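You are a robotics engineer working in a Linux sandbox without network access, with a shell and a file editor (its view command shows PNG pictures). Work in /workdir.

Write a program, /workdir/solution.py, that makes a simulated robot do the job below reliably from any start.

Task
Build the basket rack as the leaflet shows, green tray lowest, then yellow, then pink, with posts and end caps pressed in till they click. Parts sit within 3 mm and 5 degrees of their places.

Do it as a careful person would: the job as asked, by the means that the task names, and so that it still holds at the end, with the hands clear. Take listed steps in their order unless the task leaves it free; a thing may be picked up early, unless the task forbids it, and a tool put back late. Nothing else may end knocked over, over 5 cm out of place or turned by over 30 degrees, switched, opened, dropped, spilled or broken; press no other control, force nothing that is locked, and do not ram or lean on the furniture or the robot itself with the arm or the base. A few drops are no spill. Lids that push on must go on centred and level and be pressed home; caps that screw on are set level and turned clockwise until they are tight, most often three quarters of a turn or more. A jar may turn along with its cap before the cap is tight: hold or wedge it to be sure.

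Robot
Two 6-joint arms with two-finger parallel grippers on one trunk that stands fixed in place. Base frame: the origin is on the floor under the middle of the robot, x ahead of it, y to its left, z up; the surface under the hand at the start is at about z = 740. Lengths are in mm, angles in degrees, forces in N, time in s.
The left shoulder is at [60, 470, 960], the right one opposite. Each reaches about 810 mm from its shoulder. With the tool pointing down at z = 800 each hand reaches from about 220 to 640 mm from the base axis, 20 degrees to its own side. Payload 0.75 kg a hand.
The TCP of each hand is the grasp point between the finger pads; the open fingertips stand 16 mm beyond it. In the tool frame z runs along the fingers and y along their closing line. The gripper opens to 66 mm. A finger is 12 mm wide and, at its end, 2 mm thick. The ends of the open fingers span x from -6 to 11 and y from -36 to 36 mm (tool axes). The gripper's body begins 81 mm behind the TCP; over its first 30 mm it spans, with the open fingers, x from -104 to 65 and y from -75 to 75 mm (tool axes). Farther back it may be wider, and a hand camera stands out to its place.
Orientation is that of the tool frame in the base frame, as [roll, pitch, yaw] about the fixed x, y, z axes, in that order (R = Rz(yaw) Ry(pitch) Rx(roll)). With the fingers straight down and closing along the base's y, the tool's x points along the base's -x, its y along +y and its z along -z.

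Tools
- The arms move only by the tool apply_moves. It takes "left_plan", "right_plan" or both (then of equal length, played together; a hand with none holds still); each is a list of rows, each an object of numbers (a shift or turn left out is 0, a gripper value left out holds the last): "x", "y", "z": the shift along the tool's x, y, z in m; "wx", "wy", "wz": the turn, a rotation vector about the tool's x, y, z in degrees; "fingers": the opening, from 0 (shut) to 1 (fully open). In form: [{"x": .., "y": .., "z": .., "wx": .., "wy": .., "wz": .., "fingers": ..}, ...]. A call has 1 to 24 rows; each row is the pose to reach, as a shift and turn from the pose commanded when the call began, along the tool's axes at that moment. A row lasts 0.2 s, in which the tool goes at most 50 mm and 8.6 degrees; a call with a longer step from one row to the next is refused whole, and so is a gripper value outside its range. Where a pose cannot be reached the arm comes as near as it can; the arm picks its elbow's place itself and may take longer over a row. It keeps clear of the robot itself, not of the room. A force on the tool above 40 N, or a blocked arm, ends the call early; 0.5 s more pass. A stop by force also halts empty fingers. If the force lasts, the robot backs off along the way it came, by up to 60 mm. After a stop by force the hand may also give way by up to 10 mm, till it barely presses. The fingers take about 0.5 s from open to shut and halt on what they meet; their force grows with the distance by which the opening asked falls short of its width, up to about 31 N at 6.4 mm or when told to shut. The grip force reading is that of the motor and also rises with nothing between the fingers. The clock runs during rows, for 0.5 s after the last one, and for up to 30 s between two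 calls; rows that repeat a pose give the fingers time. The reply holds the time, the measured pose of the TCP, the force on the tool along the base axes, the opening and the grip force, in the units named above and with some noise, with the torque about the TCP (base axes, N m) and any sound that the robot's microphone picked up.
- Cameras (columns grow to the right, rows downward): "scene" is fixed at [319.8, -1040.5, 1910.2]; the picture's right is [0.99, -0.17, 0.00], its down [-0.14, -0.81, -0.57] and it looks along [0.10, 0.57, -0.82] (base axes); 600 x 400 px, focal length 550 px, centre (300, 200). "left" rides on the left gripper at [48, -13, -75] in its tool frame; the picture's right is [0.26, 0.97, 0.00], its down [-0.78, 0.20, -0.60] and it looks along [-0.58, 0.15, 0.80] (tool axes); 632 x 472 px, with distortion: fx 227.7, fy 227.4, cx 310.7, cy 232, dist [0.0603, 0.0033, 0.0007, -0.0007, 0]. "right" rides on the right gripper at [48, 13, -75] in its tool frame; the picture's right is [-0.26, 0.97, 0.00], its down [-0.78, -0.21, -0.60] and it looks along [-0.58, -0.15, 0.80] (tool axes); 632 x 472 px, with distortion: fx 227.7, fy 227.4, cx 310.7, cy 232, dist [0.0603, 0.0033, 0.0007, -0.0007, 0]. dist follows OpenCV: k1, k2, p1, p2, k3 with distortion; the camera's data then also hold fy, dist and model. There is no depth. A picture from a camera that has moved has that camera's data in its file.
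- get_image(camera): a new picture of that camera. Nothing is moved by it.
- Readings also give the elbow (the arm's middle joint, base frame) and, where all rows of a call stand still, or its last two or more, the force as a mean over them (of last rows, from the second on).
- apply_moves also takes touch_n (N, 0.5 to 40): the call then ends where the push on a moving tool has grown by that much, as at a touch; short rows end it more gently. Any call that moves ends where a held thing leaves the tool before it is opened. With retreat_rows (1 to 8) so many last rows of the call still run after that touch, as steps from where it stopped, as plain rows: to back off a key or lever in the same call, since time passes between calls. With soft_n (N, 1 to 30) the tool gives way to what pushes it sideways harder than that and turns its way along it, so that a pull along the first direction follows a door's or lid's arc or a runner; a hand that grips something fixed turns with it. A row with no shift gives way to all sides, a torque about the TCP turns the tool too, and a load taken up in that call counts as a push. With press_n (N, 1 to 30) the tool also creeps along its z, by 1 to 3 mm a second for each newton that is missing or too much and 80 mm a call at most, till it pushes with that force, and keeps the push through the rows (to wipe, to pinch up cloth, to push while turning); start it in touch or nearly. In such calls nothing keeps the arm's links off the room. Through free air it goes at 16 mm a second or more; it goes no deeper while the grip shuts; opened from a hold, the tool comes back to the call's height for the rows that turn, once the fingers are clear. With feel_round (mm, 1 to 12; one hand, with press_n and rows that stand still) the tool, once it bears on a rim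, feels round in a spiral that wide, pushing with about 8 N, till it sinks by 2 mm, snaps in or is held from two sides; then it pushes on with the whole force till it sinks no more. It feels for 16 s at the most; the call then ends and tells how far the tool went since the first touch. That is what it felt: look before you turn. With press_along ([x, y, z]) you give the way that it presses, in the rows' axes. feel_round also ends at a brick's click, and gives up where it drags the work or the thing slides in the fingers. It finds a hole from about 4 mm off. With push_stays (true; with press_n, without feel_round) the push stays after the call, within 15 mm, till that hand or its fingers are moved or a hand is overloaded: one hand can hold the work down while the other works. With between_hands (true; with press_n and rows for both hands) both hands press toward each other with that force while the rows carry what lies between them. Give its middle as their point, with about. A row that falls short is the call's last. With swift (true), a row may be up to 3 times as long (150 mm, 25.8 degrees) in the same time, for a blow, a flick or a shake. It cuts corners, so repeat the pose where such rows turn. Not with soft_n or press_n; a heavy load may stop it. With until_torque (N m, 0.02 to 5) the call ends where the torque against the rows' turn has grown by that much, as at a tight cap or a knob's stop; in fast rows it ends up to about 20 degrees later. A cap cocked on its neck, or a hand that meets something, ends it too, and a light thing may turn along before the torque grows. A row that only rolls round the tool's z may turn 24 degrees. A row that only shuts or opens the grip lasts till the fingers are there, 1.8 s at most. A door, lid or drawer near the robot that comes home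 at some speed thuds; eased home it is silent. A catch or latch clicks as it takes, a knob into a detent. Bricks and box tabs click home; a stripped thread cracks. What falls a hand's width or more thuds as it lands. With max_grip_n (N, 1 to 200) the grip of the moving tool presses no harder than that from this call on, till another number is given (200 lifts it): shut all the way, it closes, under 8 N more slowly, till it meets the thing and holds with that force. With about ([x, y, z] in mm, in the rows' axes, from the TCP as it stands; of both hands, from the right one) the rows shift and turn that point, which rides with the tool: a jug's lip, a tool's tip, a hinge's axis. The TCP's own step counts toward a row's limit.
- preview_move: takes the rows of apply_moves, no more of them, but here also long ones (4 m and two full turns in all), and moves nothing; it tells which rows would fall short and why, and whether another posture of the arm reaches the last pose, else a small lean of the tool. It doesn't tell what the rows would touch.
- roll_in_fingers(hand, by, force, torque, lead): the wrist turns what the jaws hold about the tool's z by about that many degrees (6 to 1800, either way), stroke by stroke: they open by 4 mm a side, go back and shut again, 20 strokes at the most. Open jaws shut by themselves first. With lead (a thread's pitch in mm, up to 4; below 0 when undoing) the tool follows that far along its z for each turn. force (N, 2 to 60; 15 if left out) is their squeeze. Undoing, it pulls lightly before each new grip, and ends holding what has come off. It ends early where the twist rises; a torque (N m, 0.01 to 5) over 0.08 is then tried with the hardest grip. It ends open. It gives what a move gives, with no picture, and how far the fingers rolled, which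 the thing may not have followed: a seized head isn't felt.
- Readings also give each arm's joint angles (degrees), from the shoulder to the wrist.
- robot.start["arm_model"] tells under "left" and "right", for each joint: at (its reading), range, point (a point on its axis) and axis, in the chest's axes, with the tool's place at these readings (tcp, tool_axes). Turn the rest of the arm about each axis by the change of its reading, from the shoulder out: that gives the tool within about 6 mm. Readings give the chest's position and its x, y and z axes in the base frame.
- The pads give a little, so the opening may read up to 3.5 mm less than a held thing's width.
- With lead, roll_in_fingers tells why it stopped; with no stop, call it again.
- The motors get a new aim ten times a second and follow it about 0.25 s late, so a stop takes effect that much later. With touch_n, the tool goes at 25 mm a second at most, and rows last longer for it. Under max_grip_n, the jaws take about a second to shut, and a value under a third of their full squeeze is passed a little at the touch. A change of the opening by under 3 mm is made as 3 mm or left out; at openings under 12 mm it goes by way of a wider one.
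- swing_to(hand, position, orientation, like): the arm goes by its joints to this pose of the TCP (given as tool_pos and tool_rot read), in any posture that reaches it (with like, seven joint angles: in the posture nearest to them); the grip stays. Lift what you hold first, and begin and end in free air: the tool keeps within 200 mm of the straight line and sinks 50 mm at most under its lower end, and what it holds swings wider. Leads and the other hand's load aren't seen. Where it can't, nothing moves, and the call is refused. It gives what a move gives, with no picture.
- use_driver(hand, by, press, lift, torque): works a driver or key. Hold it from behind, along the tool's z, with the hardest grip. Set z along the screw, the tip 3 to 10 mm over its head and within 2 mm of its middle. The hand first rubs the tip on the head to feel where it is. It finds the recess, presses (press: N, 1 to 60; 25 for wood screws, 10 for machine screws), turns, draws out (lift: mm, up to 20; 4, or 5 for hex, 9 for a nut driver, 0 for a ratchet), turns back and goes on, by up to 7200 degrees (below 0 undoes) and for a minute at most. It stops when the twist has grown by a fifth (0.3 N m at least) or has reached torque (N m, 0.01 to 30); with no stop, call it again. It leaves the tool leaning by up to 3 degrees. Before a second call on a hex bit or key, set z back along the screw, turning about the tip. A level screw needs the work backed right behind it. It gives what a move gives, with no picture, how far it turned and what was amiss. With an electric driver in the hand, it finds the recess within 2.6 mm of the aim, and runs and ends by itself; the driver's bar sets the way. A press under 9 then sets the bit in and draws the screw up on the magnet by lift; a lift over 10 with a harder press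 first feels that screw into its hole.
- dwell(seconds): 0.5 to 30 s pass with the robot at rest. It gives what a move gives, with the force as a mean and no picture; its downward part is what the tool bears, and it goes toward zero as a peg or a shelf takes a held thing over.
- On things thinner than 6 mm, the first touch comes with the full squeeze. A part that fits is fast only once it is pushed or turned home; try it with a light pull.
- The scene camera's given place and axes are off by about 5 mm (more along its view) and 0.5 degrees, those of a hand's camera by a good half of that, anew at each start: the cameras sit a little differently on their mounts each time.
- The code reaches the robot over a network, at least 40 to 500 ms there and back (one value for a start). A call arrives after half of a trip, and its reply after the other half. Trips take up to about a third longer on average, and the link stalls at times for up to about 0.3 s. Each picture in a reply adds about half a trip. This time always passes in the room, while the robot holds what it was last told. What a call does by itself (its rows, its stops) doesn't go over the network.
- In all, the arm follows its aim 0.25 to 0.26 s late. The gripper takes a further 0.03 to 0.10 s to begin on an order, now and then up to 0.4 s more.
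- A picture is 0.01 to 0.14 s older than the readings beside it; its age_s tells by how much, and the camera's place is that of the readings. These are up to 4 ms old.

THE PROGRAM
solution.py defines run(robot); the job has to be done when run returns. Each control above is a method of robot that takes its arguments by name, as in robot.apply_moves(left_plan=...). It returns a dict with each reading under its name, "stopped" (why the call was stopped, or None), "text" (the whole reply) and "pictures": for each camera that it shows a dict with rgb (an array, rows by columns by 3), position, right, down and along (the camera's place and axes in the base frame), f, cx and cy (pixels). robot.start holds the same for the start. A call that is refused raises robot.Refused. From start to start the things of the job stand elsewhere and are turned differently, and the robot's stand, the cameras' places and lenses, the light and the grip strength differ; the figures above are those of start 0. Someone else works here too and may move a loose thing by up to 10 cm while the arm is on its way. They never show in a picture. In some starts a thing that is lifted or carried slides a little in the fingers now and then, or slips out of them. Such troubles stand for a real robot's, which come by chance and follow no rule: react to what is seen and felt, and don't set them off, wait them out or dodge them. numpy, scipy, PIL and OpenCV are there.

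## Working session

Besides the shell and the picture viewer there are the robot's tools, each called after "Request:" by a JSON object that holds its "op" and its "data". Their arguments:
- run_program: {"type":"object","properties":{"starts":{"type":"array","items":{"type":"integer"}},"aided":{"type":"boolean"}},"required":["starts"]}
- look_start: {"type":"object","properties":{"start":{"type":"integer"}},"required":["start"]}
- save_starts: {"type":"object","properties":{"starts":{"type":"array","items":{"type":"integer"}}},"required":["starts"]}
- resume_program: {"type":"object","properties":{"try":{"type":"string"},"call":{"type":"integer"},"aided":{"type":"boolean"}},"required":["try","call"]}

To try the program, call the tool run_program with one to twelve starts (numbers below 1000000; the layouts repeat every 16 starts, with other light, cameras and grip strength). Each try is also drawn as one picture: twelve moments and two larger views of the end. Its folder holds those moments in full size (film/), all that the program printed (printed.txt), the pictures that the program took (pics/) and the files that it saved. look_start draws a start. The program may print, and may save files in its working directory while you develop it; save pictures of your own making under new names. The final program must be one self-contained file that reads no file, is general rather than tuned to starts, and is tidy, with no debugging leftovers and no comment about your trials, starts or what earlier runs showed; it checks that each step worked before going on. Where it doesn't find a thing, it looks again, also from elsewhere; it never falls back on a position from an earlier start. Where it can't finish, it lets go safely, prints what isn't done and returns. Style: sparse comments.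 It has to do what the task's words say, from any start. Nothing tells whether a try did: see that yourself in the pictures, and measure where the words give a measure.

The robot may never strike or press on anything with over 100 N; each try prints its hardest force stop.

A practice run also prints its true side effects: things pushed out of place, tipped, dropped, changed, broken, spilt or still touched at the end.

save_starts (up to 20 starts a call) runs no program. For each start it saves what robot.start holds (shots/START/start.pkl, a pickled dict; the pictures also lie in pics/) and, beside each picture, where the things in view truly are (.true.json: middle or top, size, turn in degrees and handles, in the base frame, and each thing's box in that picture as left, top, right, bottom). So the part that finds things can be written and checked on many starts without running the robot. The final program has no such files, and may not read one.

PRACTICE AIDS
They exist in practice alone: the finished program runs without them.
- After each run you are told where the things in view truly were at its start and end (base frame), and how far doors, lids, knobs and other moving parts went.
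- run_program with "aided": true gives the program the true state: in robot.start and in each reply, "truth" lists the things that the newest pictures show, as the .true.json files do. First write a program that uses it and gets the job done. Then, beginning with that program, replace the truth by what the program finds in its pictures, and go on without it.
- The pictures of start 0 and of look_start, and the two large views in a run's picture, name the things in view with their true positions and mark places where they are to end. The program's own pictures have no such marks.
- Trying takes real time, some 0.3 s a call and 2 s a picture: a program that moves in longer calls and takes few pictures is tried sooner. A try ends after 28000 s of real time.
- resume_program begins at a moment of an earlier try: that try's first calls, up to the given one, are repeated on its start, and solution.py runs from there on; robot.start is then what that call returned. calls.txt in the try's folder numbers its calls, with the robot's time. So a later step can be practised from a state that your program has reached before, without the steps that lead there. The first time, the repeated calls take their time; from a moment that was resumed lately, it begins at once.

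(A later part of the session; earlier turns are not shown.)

```bash
cd /workdir && cat dev/plan.py
```

```text
def block(lo,hi,step):
    G=np.stack(np.meshgrid(*[np.linspace(a,b,int((b-a)/step)+2) for a,b in zip(lo,hi)]),-1).reshape(-1,len(lo))
    return G[((G==lo)|(G==hi)).any(1)]
def finger_points():
    Z=[17.5,14,10,6,2,-3,-9,-16,-24,-33,-44,-55]; at=[-55,-40,-20,0,17.5]; P=[]
    for z in Z:
        x0,x1,t=(np.interp(z,at,f) for f in ([-28,-22,-14,-6.5,-1.5],[27,23,17,11,7.5],[26,23,18,10,2]))
        P+=[[x,y,z] for x in np.linspace(x0,x1,3 if z<8 else 2) for y in (0,t)]
    return np.array(P)
JAW=finger_points(); TIPS=np.array([[-1.5,0,17.5],[7.5,0,17.5]])
def tube(r,zs,n=10): return np.array([[r*np.cos(t),r*np.sin(t),z] for z in zs for t in np.arange(n)*2*np.pi/n])
BODY={h:np.vstack([block([-27,-75,-100],[20,75,-73],18),block([-20,-50,-73],[20,50,-58],20),block([30,0,-98],[66,26,-72],16)*[1,s,1],
                   block([-110,-21,-135],[-45,21,-83],20),tube(38,range(-120,-250,-20))]) for h,s in (('right',1),('left',-1))}
def jaws(w): J=JAW+[0,w/2,0]; return np.vstack([J,J*[1,-1,1]])
TRAY=[([0,0,4.5],[122,72,4.5])]+[b for s in (-1,1) for b in (([0,80*s,13],[90,8,13]),([131*s,0,22],[9,88,22]),([114*s,76,22],[26,12,22]),([114*s,-76,22],[26,12,22]))]
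TRAY_SKIN=np.array([[u,v,z] for z in (0,22,44) for u in np.linspace(-140,140,21) for v in np.linspace(-88,88,13) if z==0 or abs(u)==140 or abs(v)==88])
TRAY_SKIN[(np.abs(TRAY_SKIN[:,:2])==[140,88]).all(1),:2]*=[.97,.955]
SOCKETS=np.array([[u,v,44] for u in (-126.2,126.2) for v in (-73.9,73.9)]); TIER=110.3; SPIGOT=7.25
def frame(a): e=basis(a); return np.column_stack([e[0],e[1],a])
def slab(p,R,c,half,give=0): return p+R@c,R,half,False,give
def rod(c,a,r,long,give=0): return c,frame(a),[r,1e3,long/2],True,give
def solid_of(part,give=0):
    return rod(part.c,part.a,10.5 if part.kind=='post' else 11,part.long,give)
def skin_of(kind,o,a): return o+tube(10.5,np.linspace(0,85,8) if kind=='post' else (0,10,20),6)@frame(a).T
class Room:
    """Boxes and cylinders that the hand has to keep clear of."""
    def __init__(s,solids): s.c,s.R,s.half,s.round,s.give=[np.array(t) for t in zip(*solids)]; s.size=np.abs(s.R*np.where(s.half>500,s.half[:,:1],s.half)[:,None]).sum(2)
    def gap(s,P,most=20):
        k=((s.c+s.size+most>P.min(0))&(s.c-s.size-most<P.max(0))).all(1)
        if not k.any(): return most
        q=np.abs((P-s.c[k,None])@s.R[k]); r=s.round[k]; q[r,:,0]=np.hypot(q[r,:,0],q[r,:,1]); q-=s.half[k,None]
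        d=np.sqrt((np.maximum(q,0)**2).sum(2))+np.minimum(q.max(2),0)
        return min(most,(d.min(1)+s.give[k]).min())
    def hand(s,h,p,R,w,load=None,fingers=True):
        """Least clearance of the hand and its load; the body needs 5 mm more than the fingers."""
        B=BODY[h]@R.T+p; g=min(s.gap(B,25),B[:,2].min()-TABLE)-5
        if fingers and g>-5: g=min(g,s.gap(jaws(w)@R.T+p))
        if load is not None and g>-5: g=min(g,s.gap(load@R.T+p))
        return g
    def posture(s,arm,q,w,load=None):
        """Least clearance of the whole arm, and the height of its lowest point."""
        p,R=fkx(arm.h,q,arm.x); low=(jaws(w) if load is None else np.vstack([jaws(w),load]))@R[2]
        return np.array([min(s.hand(arm.h,p,R,w,load),s.gap(forearm(arm.h,q),55)-35),low.min()+p[2]])
def forearm(h,q):
    return SH[h]+(Ry(q[1]+A1)[:,2]*L1+np.arange(0,L2+1,30)[:,None]*Ry(q[1]+q[2])[:,2])@Rz(q[0]).T
def arm_solids(arm,q):
    p,R=fkx(arm.h,q,arm.x); F=forearm(arm.h,q)
    return [rod(p-R[:,2]*20,R[:,2],56,76),rod(p-R[:,2]*130,R[:,2],80,145),slab(p,R,[-20,0,-105],[90,25,35]),rod(F.mean(0),unit(F[-1]-F[0]),45,360)]
def bearing(d): return np.degrees(np.arctan2(d[1],d[0]))
def flat(t,z=TABLE): return np.array([t[0],t[1],z]),Rz(t[2])
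def plan_of(p,R): return np.array([p[0],p[1],bearing(R[:,0])])
def raised(arm,q,dz):
    p,R=fkx(arm.h,q,arm.x)
    for pull in (0,.3,.6,1):
        t=arm.solve(p+UP*dz-Rz(q[0])[:,0]*dz*pull,R)
        if t is not None and np.abs(t-q).max()<60: return t
def route(arm,room,start,goal,w,load=None):
    """Joint path that keeps clear and high, save where it leaves the start and nears the goal."""
    ends=[(fk(arm.h,q)[0],room.posture(arm,q,w,load)-[1.5,4]) for q in (start,goal)]; known={}
    def clear(a,b):
        key=a.tobytes()+b.tobytes()
        if key not in known:
            n=int(max(np.abs(b-a)*[1,1,.8,.4,.4,.4])/2)+1
            known[key]=all((room.posture(arm,q,w,load)>=np.min([[16,TABLE+100]]+[g+.2*np.linalg.norm(fk(arm.h,q)[0]-p) for p,g in ends],0)).all()
                           for q in (a+(b-a)*i/n for i in range(1,n+1)))
        return known[key]
    ups=[[[]]+[[t] for t in (raised(arm,q,dz) for dz in (50,110,190)) if t is not None] for q in (start,goal)]
    drawn=[np.array([q[0],-25,85,0,100,q[5]]) for q in (start,goal)]; dice=np.random.default_rng(0)
    for _ in range(4):
        ways=[[start]+a+mid+b+[goal] for a in ups[0] for b in ups[1] for mid in ([],[np.mean(drawn,0)],drawn)]
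        for way in sorted(ways,key=lambda way:np.linalg.norm(np.diff(way,axis=0)*[1,1,1,.4,.4,.2],axis=1).sum()):
            if all(clear(a,b) for a,b in zip(way,way[1:])): return way[1:]
        for up,q in zip(ups,(start,goal)):
            aside=(q+dice.normal(0,1,6)*[10,10,12,15,15,15]-[0,12,0,0,0,0] for _ in range(60))
            up+=[[t] for t in aside if within(t,6) and t[2]<155 and t[4]>11 and (clear(q,t) if q is start else clear(t,q))][:3]
def squeeze(gap): return np.inf if gap<-1.5 else .05*max(0,8-gap)**2
def hold_R(a,r,lean,flip):
    """Tool axes for a round part with axis a, gripped from the side opposite r; lean 0 is from its top."""
    c,s=np.cos(np.radians(lean)),np.sin(np.radians(lean)); z=r*s-a*c; x=(a*s+r*c)*(1 if flip else -1)
    return np.array([x,[z[1]*x[2]-z[2]*x[1],z[2]*x[0]-z[0]*x[2],z[0]*x[1]-z[1]*x[0]],z]).T
def grip_pose(part,g):
    a=UP if part.kind=='cap' and not g['rise'] else part.a
    r=unit(g['r']-a*(g['r']@a)); R=hold_R(a,r,g['lean'],g['flip']); at=part.c+(g['along']-part.long/2)*a
    if part.kind=='cap': p=at+r*(1 if g['rise'] else g['deep'])-R@TIPS[(TIPS@R.T@a).argmin()]
    elif abs(part.a[2])>.7 and part.kind=='post': p=at-R@[3,0,3]
    else:
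        p=at-R@[3,0,8]; p=p+r*(g['deep']-((p+TIPS@R.T-at)@r).max())
    return p+R[:,1]*g.get('aside',0),R
def grip_styles(part):
    """Ways to hold a part, each with the variants that clutter may call for."""
    up,down=part.a[2]>.7,part.a[2]<-.7; ways=[]
    if part.kind=='cap': ways=[(abs(lean-45)/20+4*(not up and not down),lean,8.75 if up else 5,1 if up else 2) for lean in (25,35,45,55,62)]
    elif up: ways=[(abs(lean-45)/20,lean,68 if lean<50 else 60,0) for lean in (25,35,45,55,62)]
    elif down: ways=[(0,130,17,0),(0,140,17,0)]
    for (cost,lean,along,deep),flip,az in product(ways,(0,1),range(0,360,15)):
        yield cost+2*flip,dict(r=Rz(az)[:,0],lean=lean,flip=flip,along=along,deep=deep,rise=False),[(0,34,0),(.5,27,0)]
    if up or down: return
    for lean in (50,60,68,90,112,128):
        for flip in (0,1):
            for side,deep in ((0,8.5),(0,5.5),(10,6.5),(-10,6.5),(18,4.7),(-18,4.7)):
                for along in ((58,44,70,30) if part.kind=='post' else (8.75,)):
                    cost=2*flip+abs(lean-57)/25+(8.5-deep)*.3+abs(side)/25+abs(along-58)/15*(part.kind=='post')
                    yield cost,dict(r=rv(side*part.a)@-UP,lean=lean,flip=flip,along=along,deep=deep,rise=True),[(0,34,0),(.4,26,0),(1,26,3),(1,26,-3)]
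def way_in(g,p,R):
    """Where the hand looks from, and where it starts its last approach."""
    back=-unit(g['r']) if g['rise'] else -R[:,2]
    return p+back*38+UP*(25 if g['rise'] else 35)-unit(R[:,2]*[1,1,0]+1e-9)*15,p+back*38
def try_grip(arm,room,part,g,variants):
    p,R=grip_pose(part,g); look,pre=way_in(g,p,R); Q=[arm.solve(t,R) for t in (p,pre,look,p+UP*45)]
    if any(q is None for q in Q) or np.ptp(Q,axis=0).max()>45: return None
    best=None
    for extra,w,aside in variants:
        if best and extra>=best[0]: break
        t=p+R[:,1]*aside
        if g['rise'] and (jaws(w)@R[2]).min()+t[2]<part.c[2]-9.6: continue
        gap=room.hand(arm.h,t,R,w)
        for s in (t+(pre-p)*.3,pre,look):
            if gap>-1.5: gap=min(gap,room.hand(arm.h,s,R,w))
        cost=extra+squeeze(gap)
        if cost<(best[0] if best else np.inf): best=cost,dict(g,w=w,aside=aside,gap=gap,q=Q[2])
    return best and (best[0]+max(map(strain,Q[:2]))+arm.regret(p,R),best[1])
def held_as(part,g):
    """The part's pose in the tool frame. A cap on its side that is taken like a ball may turn any way in the fingers."""
    p,R=grip_pose(part,dict(g,aside=0)); vague=not g['rise'] and abs(part.a[2])<=.7; a=UP if vague else part.a
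    return Part(part.kind,R.T@(part.c-a*part.long/2-p),R.T@a,vague=vague)
def turns(held,a):
    """Tool axes that point a held part along a, all the way round it."""
    R=frame(a)@frame(held.a).T
    return [rv(a*t)@R for t in range(0,360,10)]
def seat_way(held,H,R):
    p=H-R@held.o; back=unit(R[:,2]*[1,1,0]+1e-9)
    return p-UP*SPIGOT,p+UP*14,p+UP*45-back*55,p-R[:,2]*38+UP*8
def blindness(arm,held):
    """Cost of a grip that hides the socket from the hand's camera."""
    p,R=arm.eye(); d=held.o-held.a*5-p; c=d@R; steep=-unit(d)@held.a
    return np.inf if steep<.1 else 2*ramp(abs(c[1])/c[2],.8,.92)+3*ramp(steep,.35,.1)+(held.a[0]>0)
def plan_seat(arm,room,held,H,limit=np.inf):
    out=[]
    for R in turns(held,UP):
        way=seat_way(held,H,R); q=arm.solve(way[0],R)
        if q is None: continue
        Q=[q]+[arm.solve(p,R) for p in way[1:]]
        if any(t is None for t in Q) or np.ptp(Q,axis=0).max()>60: continue
        out.append((strain(q)+strain(Q[1])*.5+strain(Q[2])*.3+arm.regret(way[0],R),len(out),R,way,Q[2]))
    best=limit,None,None
    for cost,_,R,way,q in sorted(out):
        if cost>=best[0]: break
        gap=room.hand(arm.h,way[0],R,32,fingers=held.kind=='post')
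        for p in way[2:]:
            if gap>-1.5: gap=min(gap,room.hand(arm.h,p,R,32))
        if cost+squeeze(gap-3)<best[0]: best=cost+squeeze(gap-3),R,q
    return best
def plan_grip(arm,room,part,then=None,limit=np.inf):
    """Cheapest grip on a part, counting what then(held) asks for the way on."""
    best=limit,None; later={}
    for cost,g,variants in sorted(grip_styles(part),key=lambda t:t[0]):
        if cost>=best[0]: break
        key=g['lean'],g['flip'],g['along'],g['deep']
        if cost+later.get(key,0)>=best[0]: continue
        found=try_grip(arm,room,part,g,variants)
        if not found: continue
        if key not in later: later[key]=then(held_as(part,g)) if then else 0
        if cost+found[0]+later[key]<best[0]: best=cost+found[0]+later[key],dict(found[1],variants=variants)
    return best
def push_points(part):
    """Directions in which a lying part can be pushed, each with the place to push on."""
    if part.kind=='cap': return [(Rz(t)[:,0],part.c-Rz(t)[:,0]*11) for t in range(0,360,20)]
    a=unit(part.a*[1,1,0]); b=np.cross(UP,a)
    return [(Rz(t)@d,part.c-d*42.5+b*e) for d in (a,-a) for e in (0,7,-7) for t in (0,12,-12)]+[(d,part.c-d*10.5+a*e) for d in (b,-b) for e in (0,25,-25)]
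def push_way(R,at,stroke):
    J=jaws(0)@R.T; tip=(TIPS@R.T).mean(0); d=unit(stroke); low=J[J[:,2]<J[:,2].min()+15]
    p=at-tip-d*(((low-tip)@d).max()+6); p[2]=at[2]-5.5-J[:,2].min()
    return [p-R[:,2]*45+UP*20,p-R[:,2]*20,p,p+stroke+d*6,p+stroke-R[:,2]*45]
LOCK=31
class RimGrip:
    """A grip on a tray's rim, as the tray's pose in the tool frame. To lift, the tilted fingers lock against a short wall; to drag, they only pinch."""
    def __init__(s,side,lean,tilt,along=0):
        drag=tilt<LOCK; deep=11 if drag else 33
        edge=np.array([along,-82.5,26] if side%180 else [along,-134.7+2*drag,44.2])
        T=Rz(side+90); X=rv([tilt,0,0]); R=X@toolR(180 if lean>0 else 0,abs(lean)); t=-X[:,2]
        p=edge-R@[3,0,0]; p=p+R[:,2]*(deep-((p+TIPS@R.T-edge)@t).max())/(R[:,2]@t)
        s.p,s.R,s.drag,s.pivot,s.w=-R.T@p,(T@R).T,drag,T@edge,27 if drag else 30
    def tool(s,p,R): Rt=R@s.R.T; return p-Rt@s.p,Rt
    def tray(s,p,R): return p+R@s.p,R@s.R
    def skin(s): return TRAY_SKIN@s.R.T+s.p
def rim_way(grip,pose):
    p,R=grip.tool(*pose); return [p,p-R[:,2]*22,p-R[:,2]*48,p-R[:,2]*48+UP*35],R
def rim_cost(arm,room,grip,pose):
    """Cost of coming to a tray's rim or leaving it."""
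    way,R=rim_way(grip,pose); Q=[arm.solve(t,R) for t in way]
    if any(q is None for q in Q) or np.ptp(Q,axis=0).max()>50: return np.inf
    return squeeze(min(room.hand(arm.h,t,R,grip.w) for t in way))+max(map(strain,Q[:2]))+arm.regret(way[0],R)
def haul(arm,room,grip,start,goal):
    """Cost and joint path that take a held tray, kept level, from start to goal."""
    skin=grip.skin(); a,b=plan_of(*start),plan_of(*goal); b[2]=a[2]+(b[2]-a[2]+180)%360-180; best=np.inf,None
    low=max(start[0][2],goal[0][2]); heights=[low+1] if grip.drag else [max(low+dz,TABLE+40) for dz in (4,45,75,120)]
    for i,z in enumerate(heights):
        for pull in (0,-20,20,-50,50) if grip.drag else (0,50,110,-50):
            extra=.3*i+abs(pull)/100
            if extra>=best[0]: continue
            corners=[flat(t,z) for t in (a,(a+b)/2-[pull,0,0],b)]
            legs=[arm.trace([grip.tool(*t) for t in leg],20) for leg in ([start,corners[0]],corners,[corners[2],goal])]
            if any(leg is None for leg in legs): continue
            across,down=([room.posture(arm,q,12,skin)[0] for q in leg[1:]] for leg in legs[1:])
            Q=legs[0]+legs[1][1:]+legs[2][1:]; cost=extra+squeeze(min(min(across)-8*(not grip.drag),*down))+.5*max(map(strain,Q))
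            if cost<best[0]: best=cost,Q
    return best
```

```bash
cd /workdir && cat dev/world.py
```

```text
COLOURS=('green','yellow','pink'); DECK=slab(np.zeros(3),np.eye(3),[-100,0,700],[264,720,136],-10)
def rect_gap(t,P,half=(140,88)):
    u,v=local(t,P[...,0],P[...,1]); return np.hypot(np.maximum(abs(u)-half[0],0),np.maximum(abs(v)-half[1],0))
def rect_edge(t,half=(140,88)): return block([-half[0],-half[1]],half,15)@Rz(t[2])[:2,:2].T+t[:2]
def over(x,a,scale): return max(0,(x-a)/scale)**2
def spans(P): return np.array([np.hypot(*(P[...,:2]-SH[h][:2]).T) for h in SH])
class World:
    """What is known of the things on the table, and the choice of the next move."""
    def __init__(s,arms):
        s.arms=arms; s.trays={}; s.loose=[]; s.seated=set(); s.top=0; s.holders=[]; s.leaflet=None; s.edges=None; s.site=None
    @property
    def rack(s): return plan_of(*s.trays[COLOURS[s.top]])
    @property
    def kind(s): return 'cap' if s.top==2 else 'post'
    def socket(s,k): p,R=s.trays[COLOURS[s.top]]; return p+R@SOCKETS[k]
    def fitted(s): return [Part('cap' if n==2 else 'post',s.trays[COLOURS[n]][0]+s.trays[COLOURS[n]][1]@SOCKETS[k]-UP*SPIGOT,UP) for n,k in s.seated]
    def vacant(s): return [k for k in range(4) if (s.top,k) not in s.seated]
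    def lodger(s,k): return next((p for p in s.loose if p.a[2]>.9 and np.linalg.norm(p.o-s.socket(k))<12),None)
    def place_tray(s,colour,p,R):
        n=COLOURS.index(colour); s.trays[colour]=p,R
        if n<=s.top:
            for i in range(s.top+1):
                if i!=n: s.trays[COLOURS[i]]=flat(plan_of(p,R),p[2]+(i-n)*TIER)
    def room(s,skip=(),tiers=0,extra=()):
        """The things in the way; with tiers, as they will be when the rack has so many trays and their posts."""
        S=[DECK,*extra]+[slab(*flat(t),[0,0,12],[100,17,12]) for t in s.holders]+[slab(*flat(t),[0,0,1],[115,17,1]) for t in s.holders]
        if s.leaflet is not None:
            p,R=flat(s.leaflet); S+=[slab(p,R@Ry(26),[20,0,148],[20,212,152],-8),slab(p,R,[130,0,60],[75,212,60],-8)]
        trays,seated=s.trays,s.seated
        if tiers: trays={**trays,**{COLOURS[n]:flat(s.site,TABLE+n*TIER) for n in range(tiers)}}; seated=[(n,k) for n in range(min(tiers,2)) for k in range(4)]
        S+=[slab(p,R,c,half) for colour,(p,R) in trays.items() if colour not in skip for c,half in TRAY]
        for n,k in seated:
            p,R=trays[COLOURS[n]]; S.append(solid_of(Part('cap' if n==2 else 'post',p+R@SOCKETS[k]-UP*SPIGOT,UP)))
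        S+=[solid_of(p) for p in s.loose if p not in skip and not (tiers>1 and p.kind=='post' and (p.a[2]>.7 or COLOURS[2] in skip))]
        return Room(S)
    def fixed_gap(s,t):
        """Room between a tray at t and the holders, the leaflet and the table's edges."""
        E=rect_edge(t); near,right,left=s.edges
        gaps=[rect_gap(h,E,(115,17)).min() for h in s.holders]+[E[:,0].min()-near,near+680-E[:,0].max(),E[:,1].min()-right+8,left-E[:,1].max()+8]
        if s.leaflet is not None: gaps.append(rect_gap(s.leaflet+np.r_[Rz(s.leaflet[2])[:2,0]*100,0],E,(100,212)).min()-8)
        return min(gaps)
    def part_gap(s,t,part): return rect_gap(t,part.o+part.a*np.linspace(0,part.long,5)[:,None]).min()-11
    def tray_gap(s,t,other): return rect_gap(t,np.vstack([rect_edge(other),other[:2]])).min()
    def site_cost(s,t):
        p,R=flat(t); rims=spans(p+np.array([[-135,0,0],[135,0,0]])@R.T).min(1)
        cost=sum(over(d,680,25) for d in spans(p+SOCKETS@R.T).min(0))+sum(over(d,630,30) for d in rims)+over(-s.fixed_gap(t),-45,25)+over(t[1]+450,s.edges[2],10)
        cost+=sum(2.5*(g<8)+.4*(g<45) for g in (s.part_gap(t,part) for part in s.loose))
        return cost+sum(2*(s.tray_gap(t,plan_of(*s.trays[c]))<15) for c in COLOURS[1:])
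    def choose_site(s):
        sites=[np.array([x,y,-90.]) for x in np.arange(460,700,10) for y in np.arange(-160,120,10)]
        best=min((t for t in sites if s.fixed_gap(t)>12),key=s.site_cost,default=s.rack)
        s.site=best if s.site_cost(best)+2<s.site_cost(s.rack) else s.rack
    def plan_fetch(s,parts,sockets):
        """Cheapest way to take one of the parts straight to one of the sockets: cost, arm, part, grip."""
        ranks=sorted((p for p in s.loose if p.kind==s.kind),key=lambda p:p.c[1]); best=12,None; room=s.room(); seats={}
        def onward(arm,held):
            key=arm.h,held.o.round().tobytes(),held.a.round(2).tobytes()
            if key not in seats: seats[key]=s.plan_socket(arm,held,sockets,room)[0]
            return seats[key]
        for part in parts:
            for arm in s.arms:
                leftish=(ranks.index(part)+.5)/len(ranks); bias=2*(1-leftish if arm.h=='left' else leftish)
                if np.hypot(*(part.c-SH[arm.h])[:2])>790: continue
                cost,g=plan_grip(arm,s.room([part]),part,lambda held:onward(arm,held),best[0]-bias)
                if g: best=cost+bias,(arm,part,g)
        return best[1]
    def plan_socket(s,arm,held,sockets,room):
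        for k in sockets:
            if not held.vague and np.hypot(*(s.socket(k)-SH[arm.h])[:2])<790:
                cost,R,q=plan_seat(arm,room,held,s.socket(k))
                if R is not None: return cost+blindness(arm,held),(k,R,q)
        return np.inf,None
    def far_first(s):
        return sorted(s.vacant(),key=lambda k:-spans(s.socket(k)).min())
    def hemmed_in(s):
        """Parts that no hand could take once the rack stands."""
        return [p for p in s.loose if s.part_gap(s.site,p)<130 and not any(plan_grip(arm,s.room([p],3),p,limit=5)[1] for arm in s.arms)]
    def plan_lay(s,arm,held,taker,skip=()):
        """A clear spot to lay a held part down where the arm taker can take it well: cost, tool pose, part."""
        near,right,left=s.edges; room=s.room(skip); later=s.room(skip,3); spots=[]
        for x in np.arange(near+50,near+400,15):
            for y in np.arange(right+80,left-60,20):
                c=np.array([x,y,TABLE+11]); far=max(np.hypot(*(c-SH[a.h])[:2]) for a in (arm,taker)); close=np.hypot(*(c-SH[arm.h])[:2])
                gap=min(room.gap(c[None],80),rect_gap(s.site,c)-50,x-near)
                if far<680 and gap>28: spots.append((over(far,480,100)+over(-close,-380,80)+over(-gap,-80,30),len(spots),c))
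        best=np.inf,None; down=np.cross(held.a,[0,1,0]); down=unit(down*np.sign(down[2]))
        for cost,_,c in sorted(spots)[:40]:
            if cost>=best[0]: break
            if held.kind=='cap' and held.a[2]<0: ways=[(R,Part('cap',c-UP*11,UP)) for R in turns(held,UP)[::2]]
            else:
                axes=[Rz(az)[:,0] for az in range(0,360,20)]; own=np.column_stack([held.a,down,np.cross(held.a,down)])
                ways=[(np.column_stack([a,-UP,np.cross(a,-UP)])@own.T,Part(held.kind,c-a*held.long/2,a)) for a in axes]
            for R,part in ways:
                p=part.o-R@held.o; p[2]=max(p[2],TABLE+1.5-(jaws(21)@R[2]).min()); Q=[arm.solve(t,R) for t in (p,p+UP*60)]
                if any(q is None for q in Q) or np.ptp(Q,axis=0).max()>45: continue
                skin=skin_of(part.kind,part.o,part.a); gap=min(room.gap(skin,40),skin[:,0].min()-near)
                total=cost+strain(Q[0])+arm.regret(p,R)+squeeze(gap-14)+squeeze(room.hand(arm.h,p,R,34)-4)
                if total<best[0]:
                    more,g=plan_grip(taker,later,part,limit=min(4,best[0]-total))
                    if g: best=total+more,(p,R,part)
        return best
    def plan_relay(s,parts,taker=None):
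        """Cheapest way to lay one of the parts down in a better place: arm, part, grip, taker."""
        best=20,None
        for part in parts:
            for arm in s.arms:
                to=taker or arm; lays={}
                def onward(held):
                    key=round(np.degrees(np.arccos(held.a[2]))),held.a[0]>0
                    if key not in lays: lays[key]=s.plan_lay(arm,held,to,[part])[0]
                    return lays[key]
                if np.hypot(*(part.c-SH[arm.h])[:2])>790: continue
                cost,g=plan_grip(arm,s.room([part]),part,onward,best[0])
                if g: best=cost,(arm,part,g,to)
        return best[1]
    def plan_nudge(s,parts):
        """Cheapest push with shut fingers that gets one of the parts out of a corner: arm, part, tool pose, stroke."""
        near,right,left=s.edges; whole=s.room(); pushes=[]
        for part in parts:
            if part.kind=='post' and abs(part.a[2])>.7: continue
            room=s.room([part]); skin=skin_of(part.kind,part.o,part.a)*[1,1,0]+UP*(part.c[2]+3)
            space=lambda c:sum(room.gap(c+tube(r,[6],16))>0 for r in range(14,50,5))
            for d,at in push_points(part):
                for stroke in range(15,140,15):
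                    x,y,_=part.c+d*(stroke+60)
                    if room.gap(skin+d*stroke)<min(0,room.gap(skin))-2 or x<near or not right<y<left or spans(part.c+d*stroke).min()>700: break
                    gain=space(part.c+d*stroke)
                    if gain>space(part.c)+1: pushes.append((stroke/70+.7*(8-gain),len(pushes),part,room,d*stroke,at))
        best=np.inf,None; turns=[toolR(az,lean,roll) for az in range(0,360,30) for lean in (5,25,43,56) for roll in (0,60,-60,120,-120)]
        for cost,_,part,room,stroke,at in sorted(pushes):
            if cost>=best[0]: break
            for arm,R in product(s.arms,turns):
                way=push_way(R,at,stroke)
                if arm.solve(way[2],R) is None or whole.hand(arm.h,way[2],R,0)<-1.5: continue
                Q=[arm.solve(p,R) for p in way]
                if any(q is None for q in Q) or np.ptp(Q,axis=0).max()>50: continue
                gap=min([whole.hand(arm.h,p,R,0) for p in way[:3]]+[room.hand(arm.h,p,R,0) for p in [*np.linspace(way[2],way[3],7),way[4]]])
                total=cost+squeeze(gap)+max(map(strain,Q))+arm.regret(way[2],R)
                if total<best[0]: best=total,(arm,part,way,R)
        return best[1]
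    def perch(s,colour): return flat(s.site,TABLE+COLOURS.index(colour)*TIER+32)
    def plan_carry(s,colour,goal,start=None,room=None,limit=12):
        """Cheapest way to take a tray to a goal: cost, (arm, grip, goal)."""
        start=start or s.trays[colour]; room=room or s.room([colour]); best=limit,None
        grips=[(1+.4*(abs(lean)>20),RimGrip(side,lean,LOCK)) for side in (0,180) for lean in (20,-20,35,-35)]
        if max(start[0][2],goal[0][2])<TABLE+5:
            grips+=[(.3+abs(along)/100+abs(lean)/100,RimGrip(side,lean,8,along)) for side in (0,90,180,270) for lean in (5,-5,30,-30) for along in (0,40,-40)]
            grips+=[(1.5+abs(along)/100,RimGrip(side,lean,28,along)) for side in (90,270) for lean in (5,-5) for along in (0,40,-40)]
        options=[]
        for arm in s.arms:
            for extra,grip in grips:
                for end in (goal,(goal[0],goal[1]@Rz(180))):
                    turn=np.linalg.norm(to_rv(start[1].T@end[1]))
                    if turn<(100 if grip.drag else 150): options.append((extra+turn/90,len(options),arm,grip,end))
        for cost,_,arm,grip,end in sorted(options):
            for pose in (start,end):
                if cost<best[0]: cost+=rim_cost(arm,room,grip,pose)
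            if cost<best[0]: cost+=haul(arm,room,grip,start,end)[0]
            if cost<best[0]: best=cost,(arm,grip,end)
        return best
    def plan_shift(s,colour,avoid=()):
        """A move of a tray to a clear place from which it can be lifted onto the rack."""
        now=plan_of(*s.trays[colour]); others=[plan_of(*s.trays[c]) for c in COLOURS if c!=colour]+[s.site]; goals=[]
        square=now[2]-(now[2]+180)%180+90
        for yaw in {now[2],square,(now[2]+square)/2}:
            for dx in range(-240,121,15):
                for dy in range(-240,241,15):
                    t=np.array([now[0]+dx,now[1]+dy,yaw]); p,R=flat(t); rim=spans(p+np.array([[-135,0,0],[135,0,0]])@R.T).min()
                    cost=np.hypot(dx,dy)/150+abs(yaw-square)/60+over(rim,560,40)+over(-rim,-400,40)
                    if cost>8 or np.hypot(dx,dy)<30: continue
                    gap=min(s.fixed_gap(t),*(s.tray_gap(t,o)-4 for o in others))
                    if gap>2: gap=min([gap]+[s.part_gap(t,part) for part in s.loose])
                    if gap>2: goals.append((cost+over(-gap,-35,16),len(goals),t))
        best=np.inf,None; tried=[]; later=s.room([colour],COLOURS.index(colour))
        for cost,_,t in sorted(goals):
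            if cost+2>=best[0] or len(tried)>14: break
            if any(np.abs(t-o).max()<25 for o in tried): continue
            tried.append(t); then,onward=s.plan_carry(colour,s.perch(colour),flat(t),later)
            first,move=s.plan_carry(colour,flat(t)) if onward else (0,None)
            if move and cost+first+then<best[0]: best=cost+first+then,move
        return best[1]
    def next_move(s):
        """The next thing to do, as the name of a Job method and its arguments."""
        if s.top==0 and not s.seated:
            if s.site is None: s.choose_site()
            if np.hypot(*(s.site-s.rack)[:2])>15:
                for colour in COLOURS[1:]:
                    if s.tray_gap(s.site,plan_of(*s.trays[colour]))<10:
                        move=s.plan_shift(colour)
                        if move: return 'take_tray',colour,*move
                move=s.plan_relay([p for p in s.loose if s.part_gap(s.site,p)<6])
                if move: return 'relay',*move
                move=s.plan_carry('green',flat(s.site))[1]
                if move: return 'take_tray','green',*move
        s.site=s.rack; order=s.far_first(); parts=[p for p in s.loose if p.kind==s.kind]; urgent=s.hemmed_in() if s.top<2 else []
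        first=[p for p in urgent if p in parts]
        def rescue():
            move=s.plan_relay(urgent)
            if move: return 'relay',*move
            move=s.plan_nudge([p for p in urgent if s.part_gap(s.site,p)<12])
            return move and ('nudge',*move)
        for k in order:
            move=s.lodger(k) and s.plan_fetch([s.lodger(k)],[k])
            if move: return 'fetch',*move,k
        for k in order:
            move=s.plan_fetch(first,[k])
            if not move and len(order)-order.index(k)<=2:
                saving=rescue()
                if saving: return saving
            move=move or s.plan_fetch(parts,[k])
            if move: return 'fetch',*move,k
            taker=min(s.arms,key=lambda a:np.linalg.norm(s.socket(k)-SH[a.h])); move=s.plan_relay(parts,taker)
            if move: return 'relay',*move
        if order: move=s.plan_nudge(parts); return move and ('nudge',*move)
        saving=rescue()
        if saving: return saving
        colour=COLOURS[s.top+1]; move=s.plan_carry(colour,s.perch(colour))[1] or s.plan_shift(colour)
        return move and ('take_tray',colour,*move)
```

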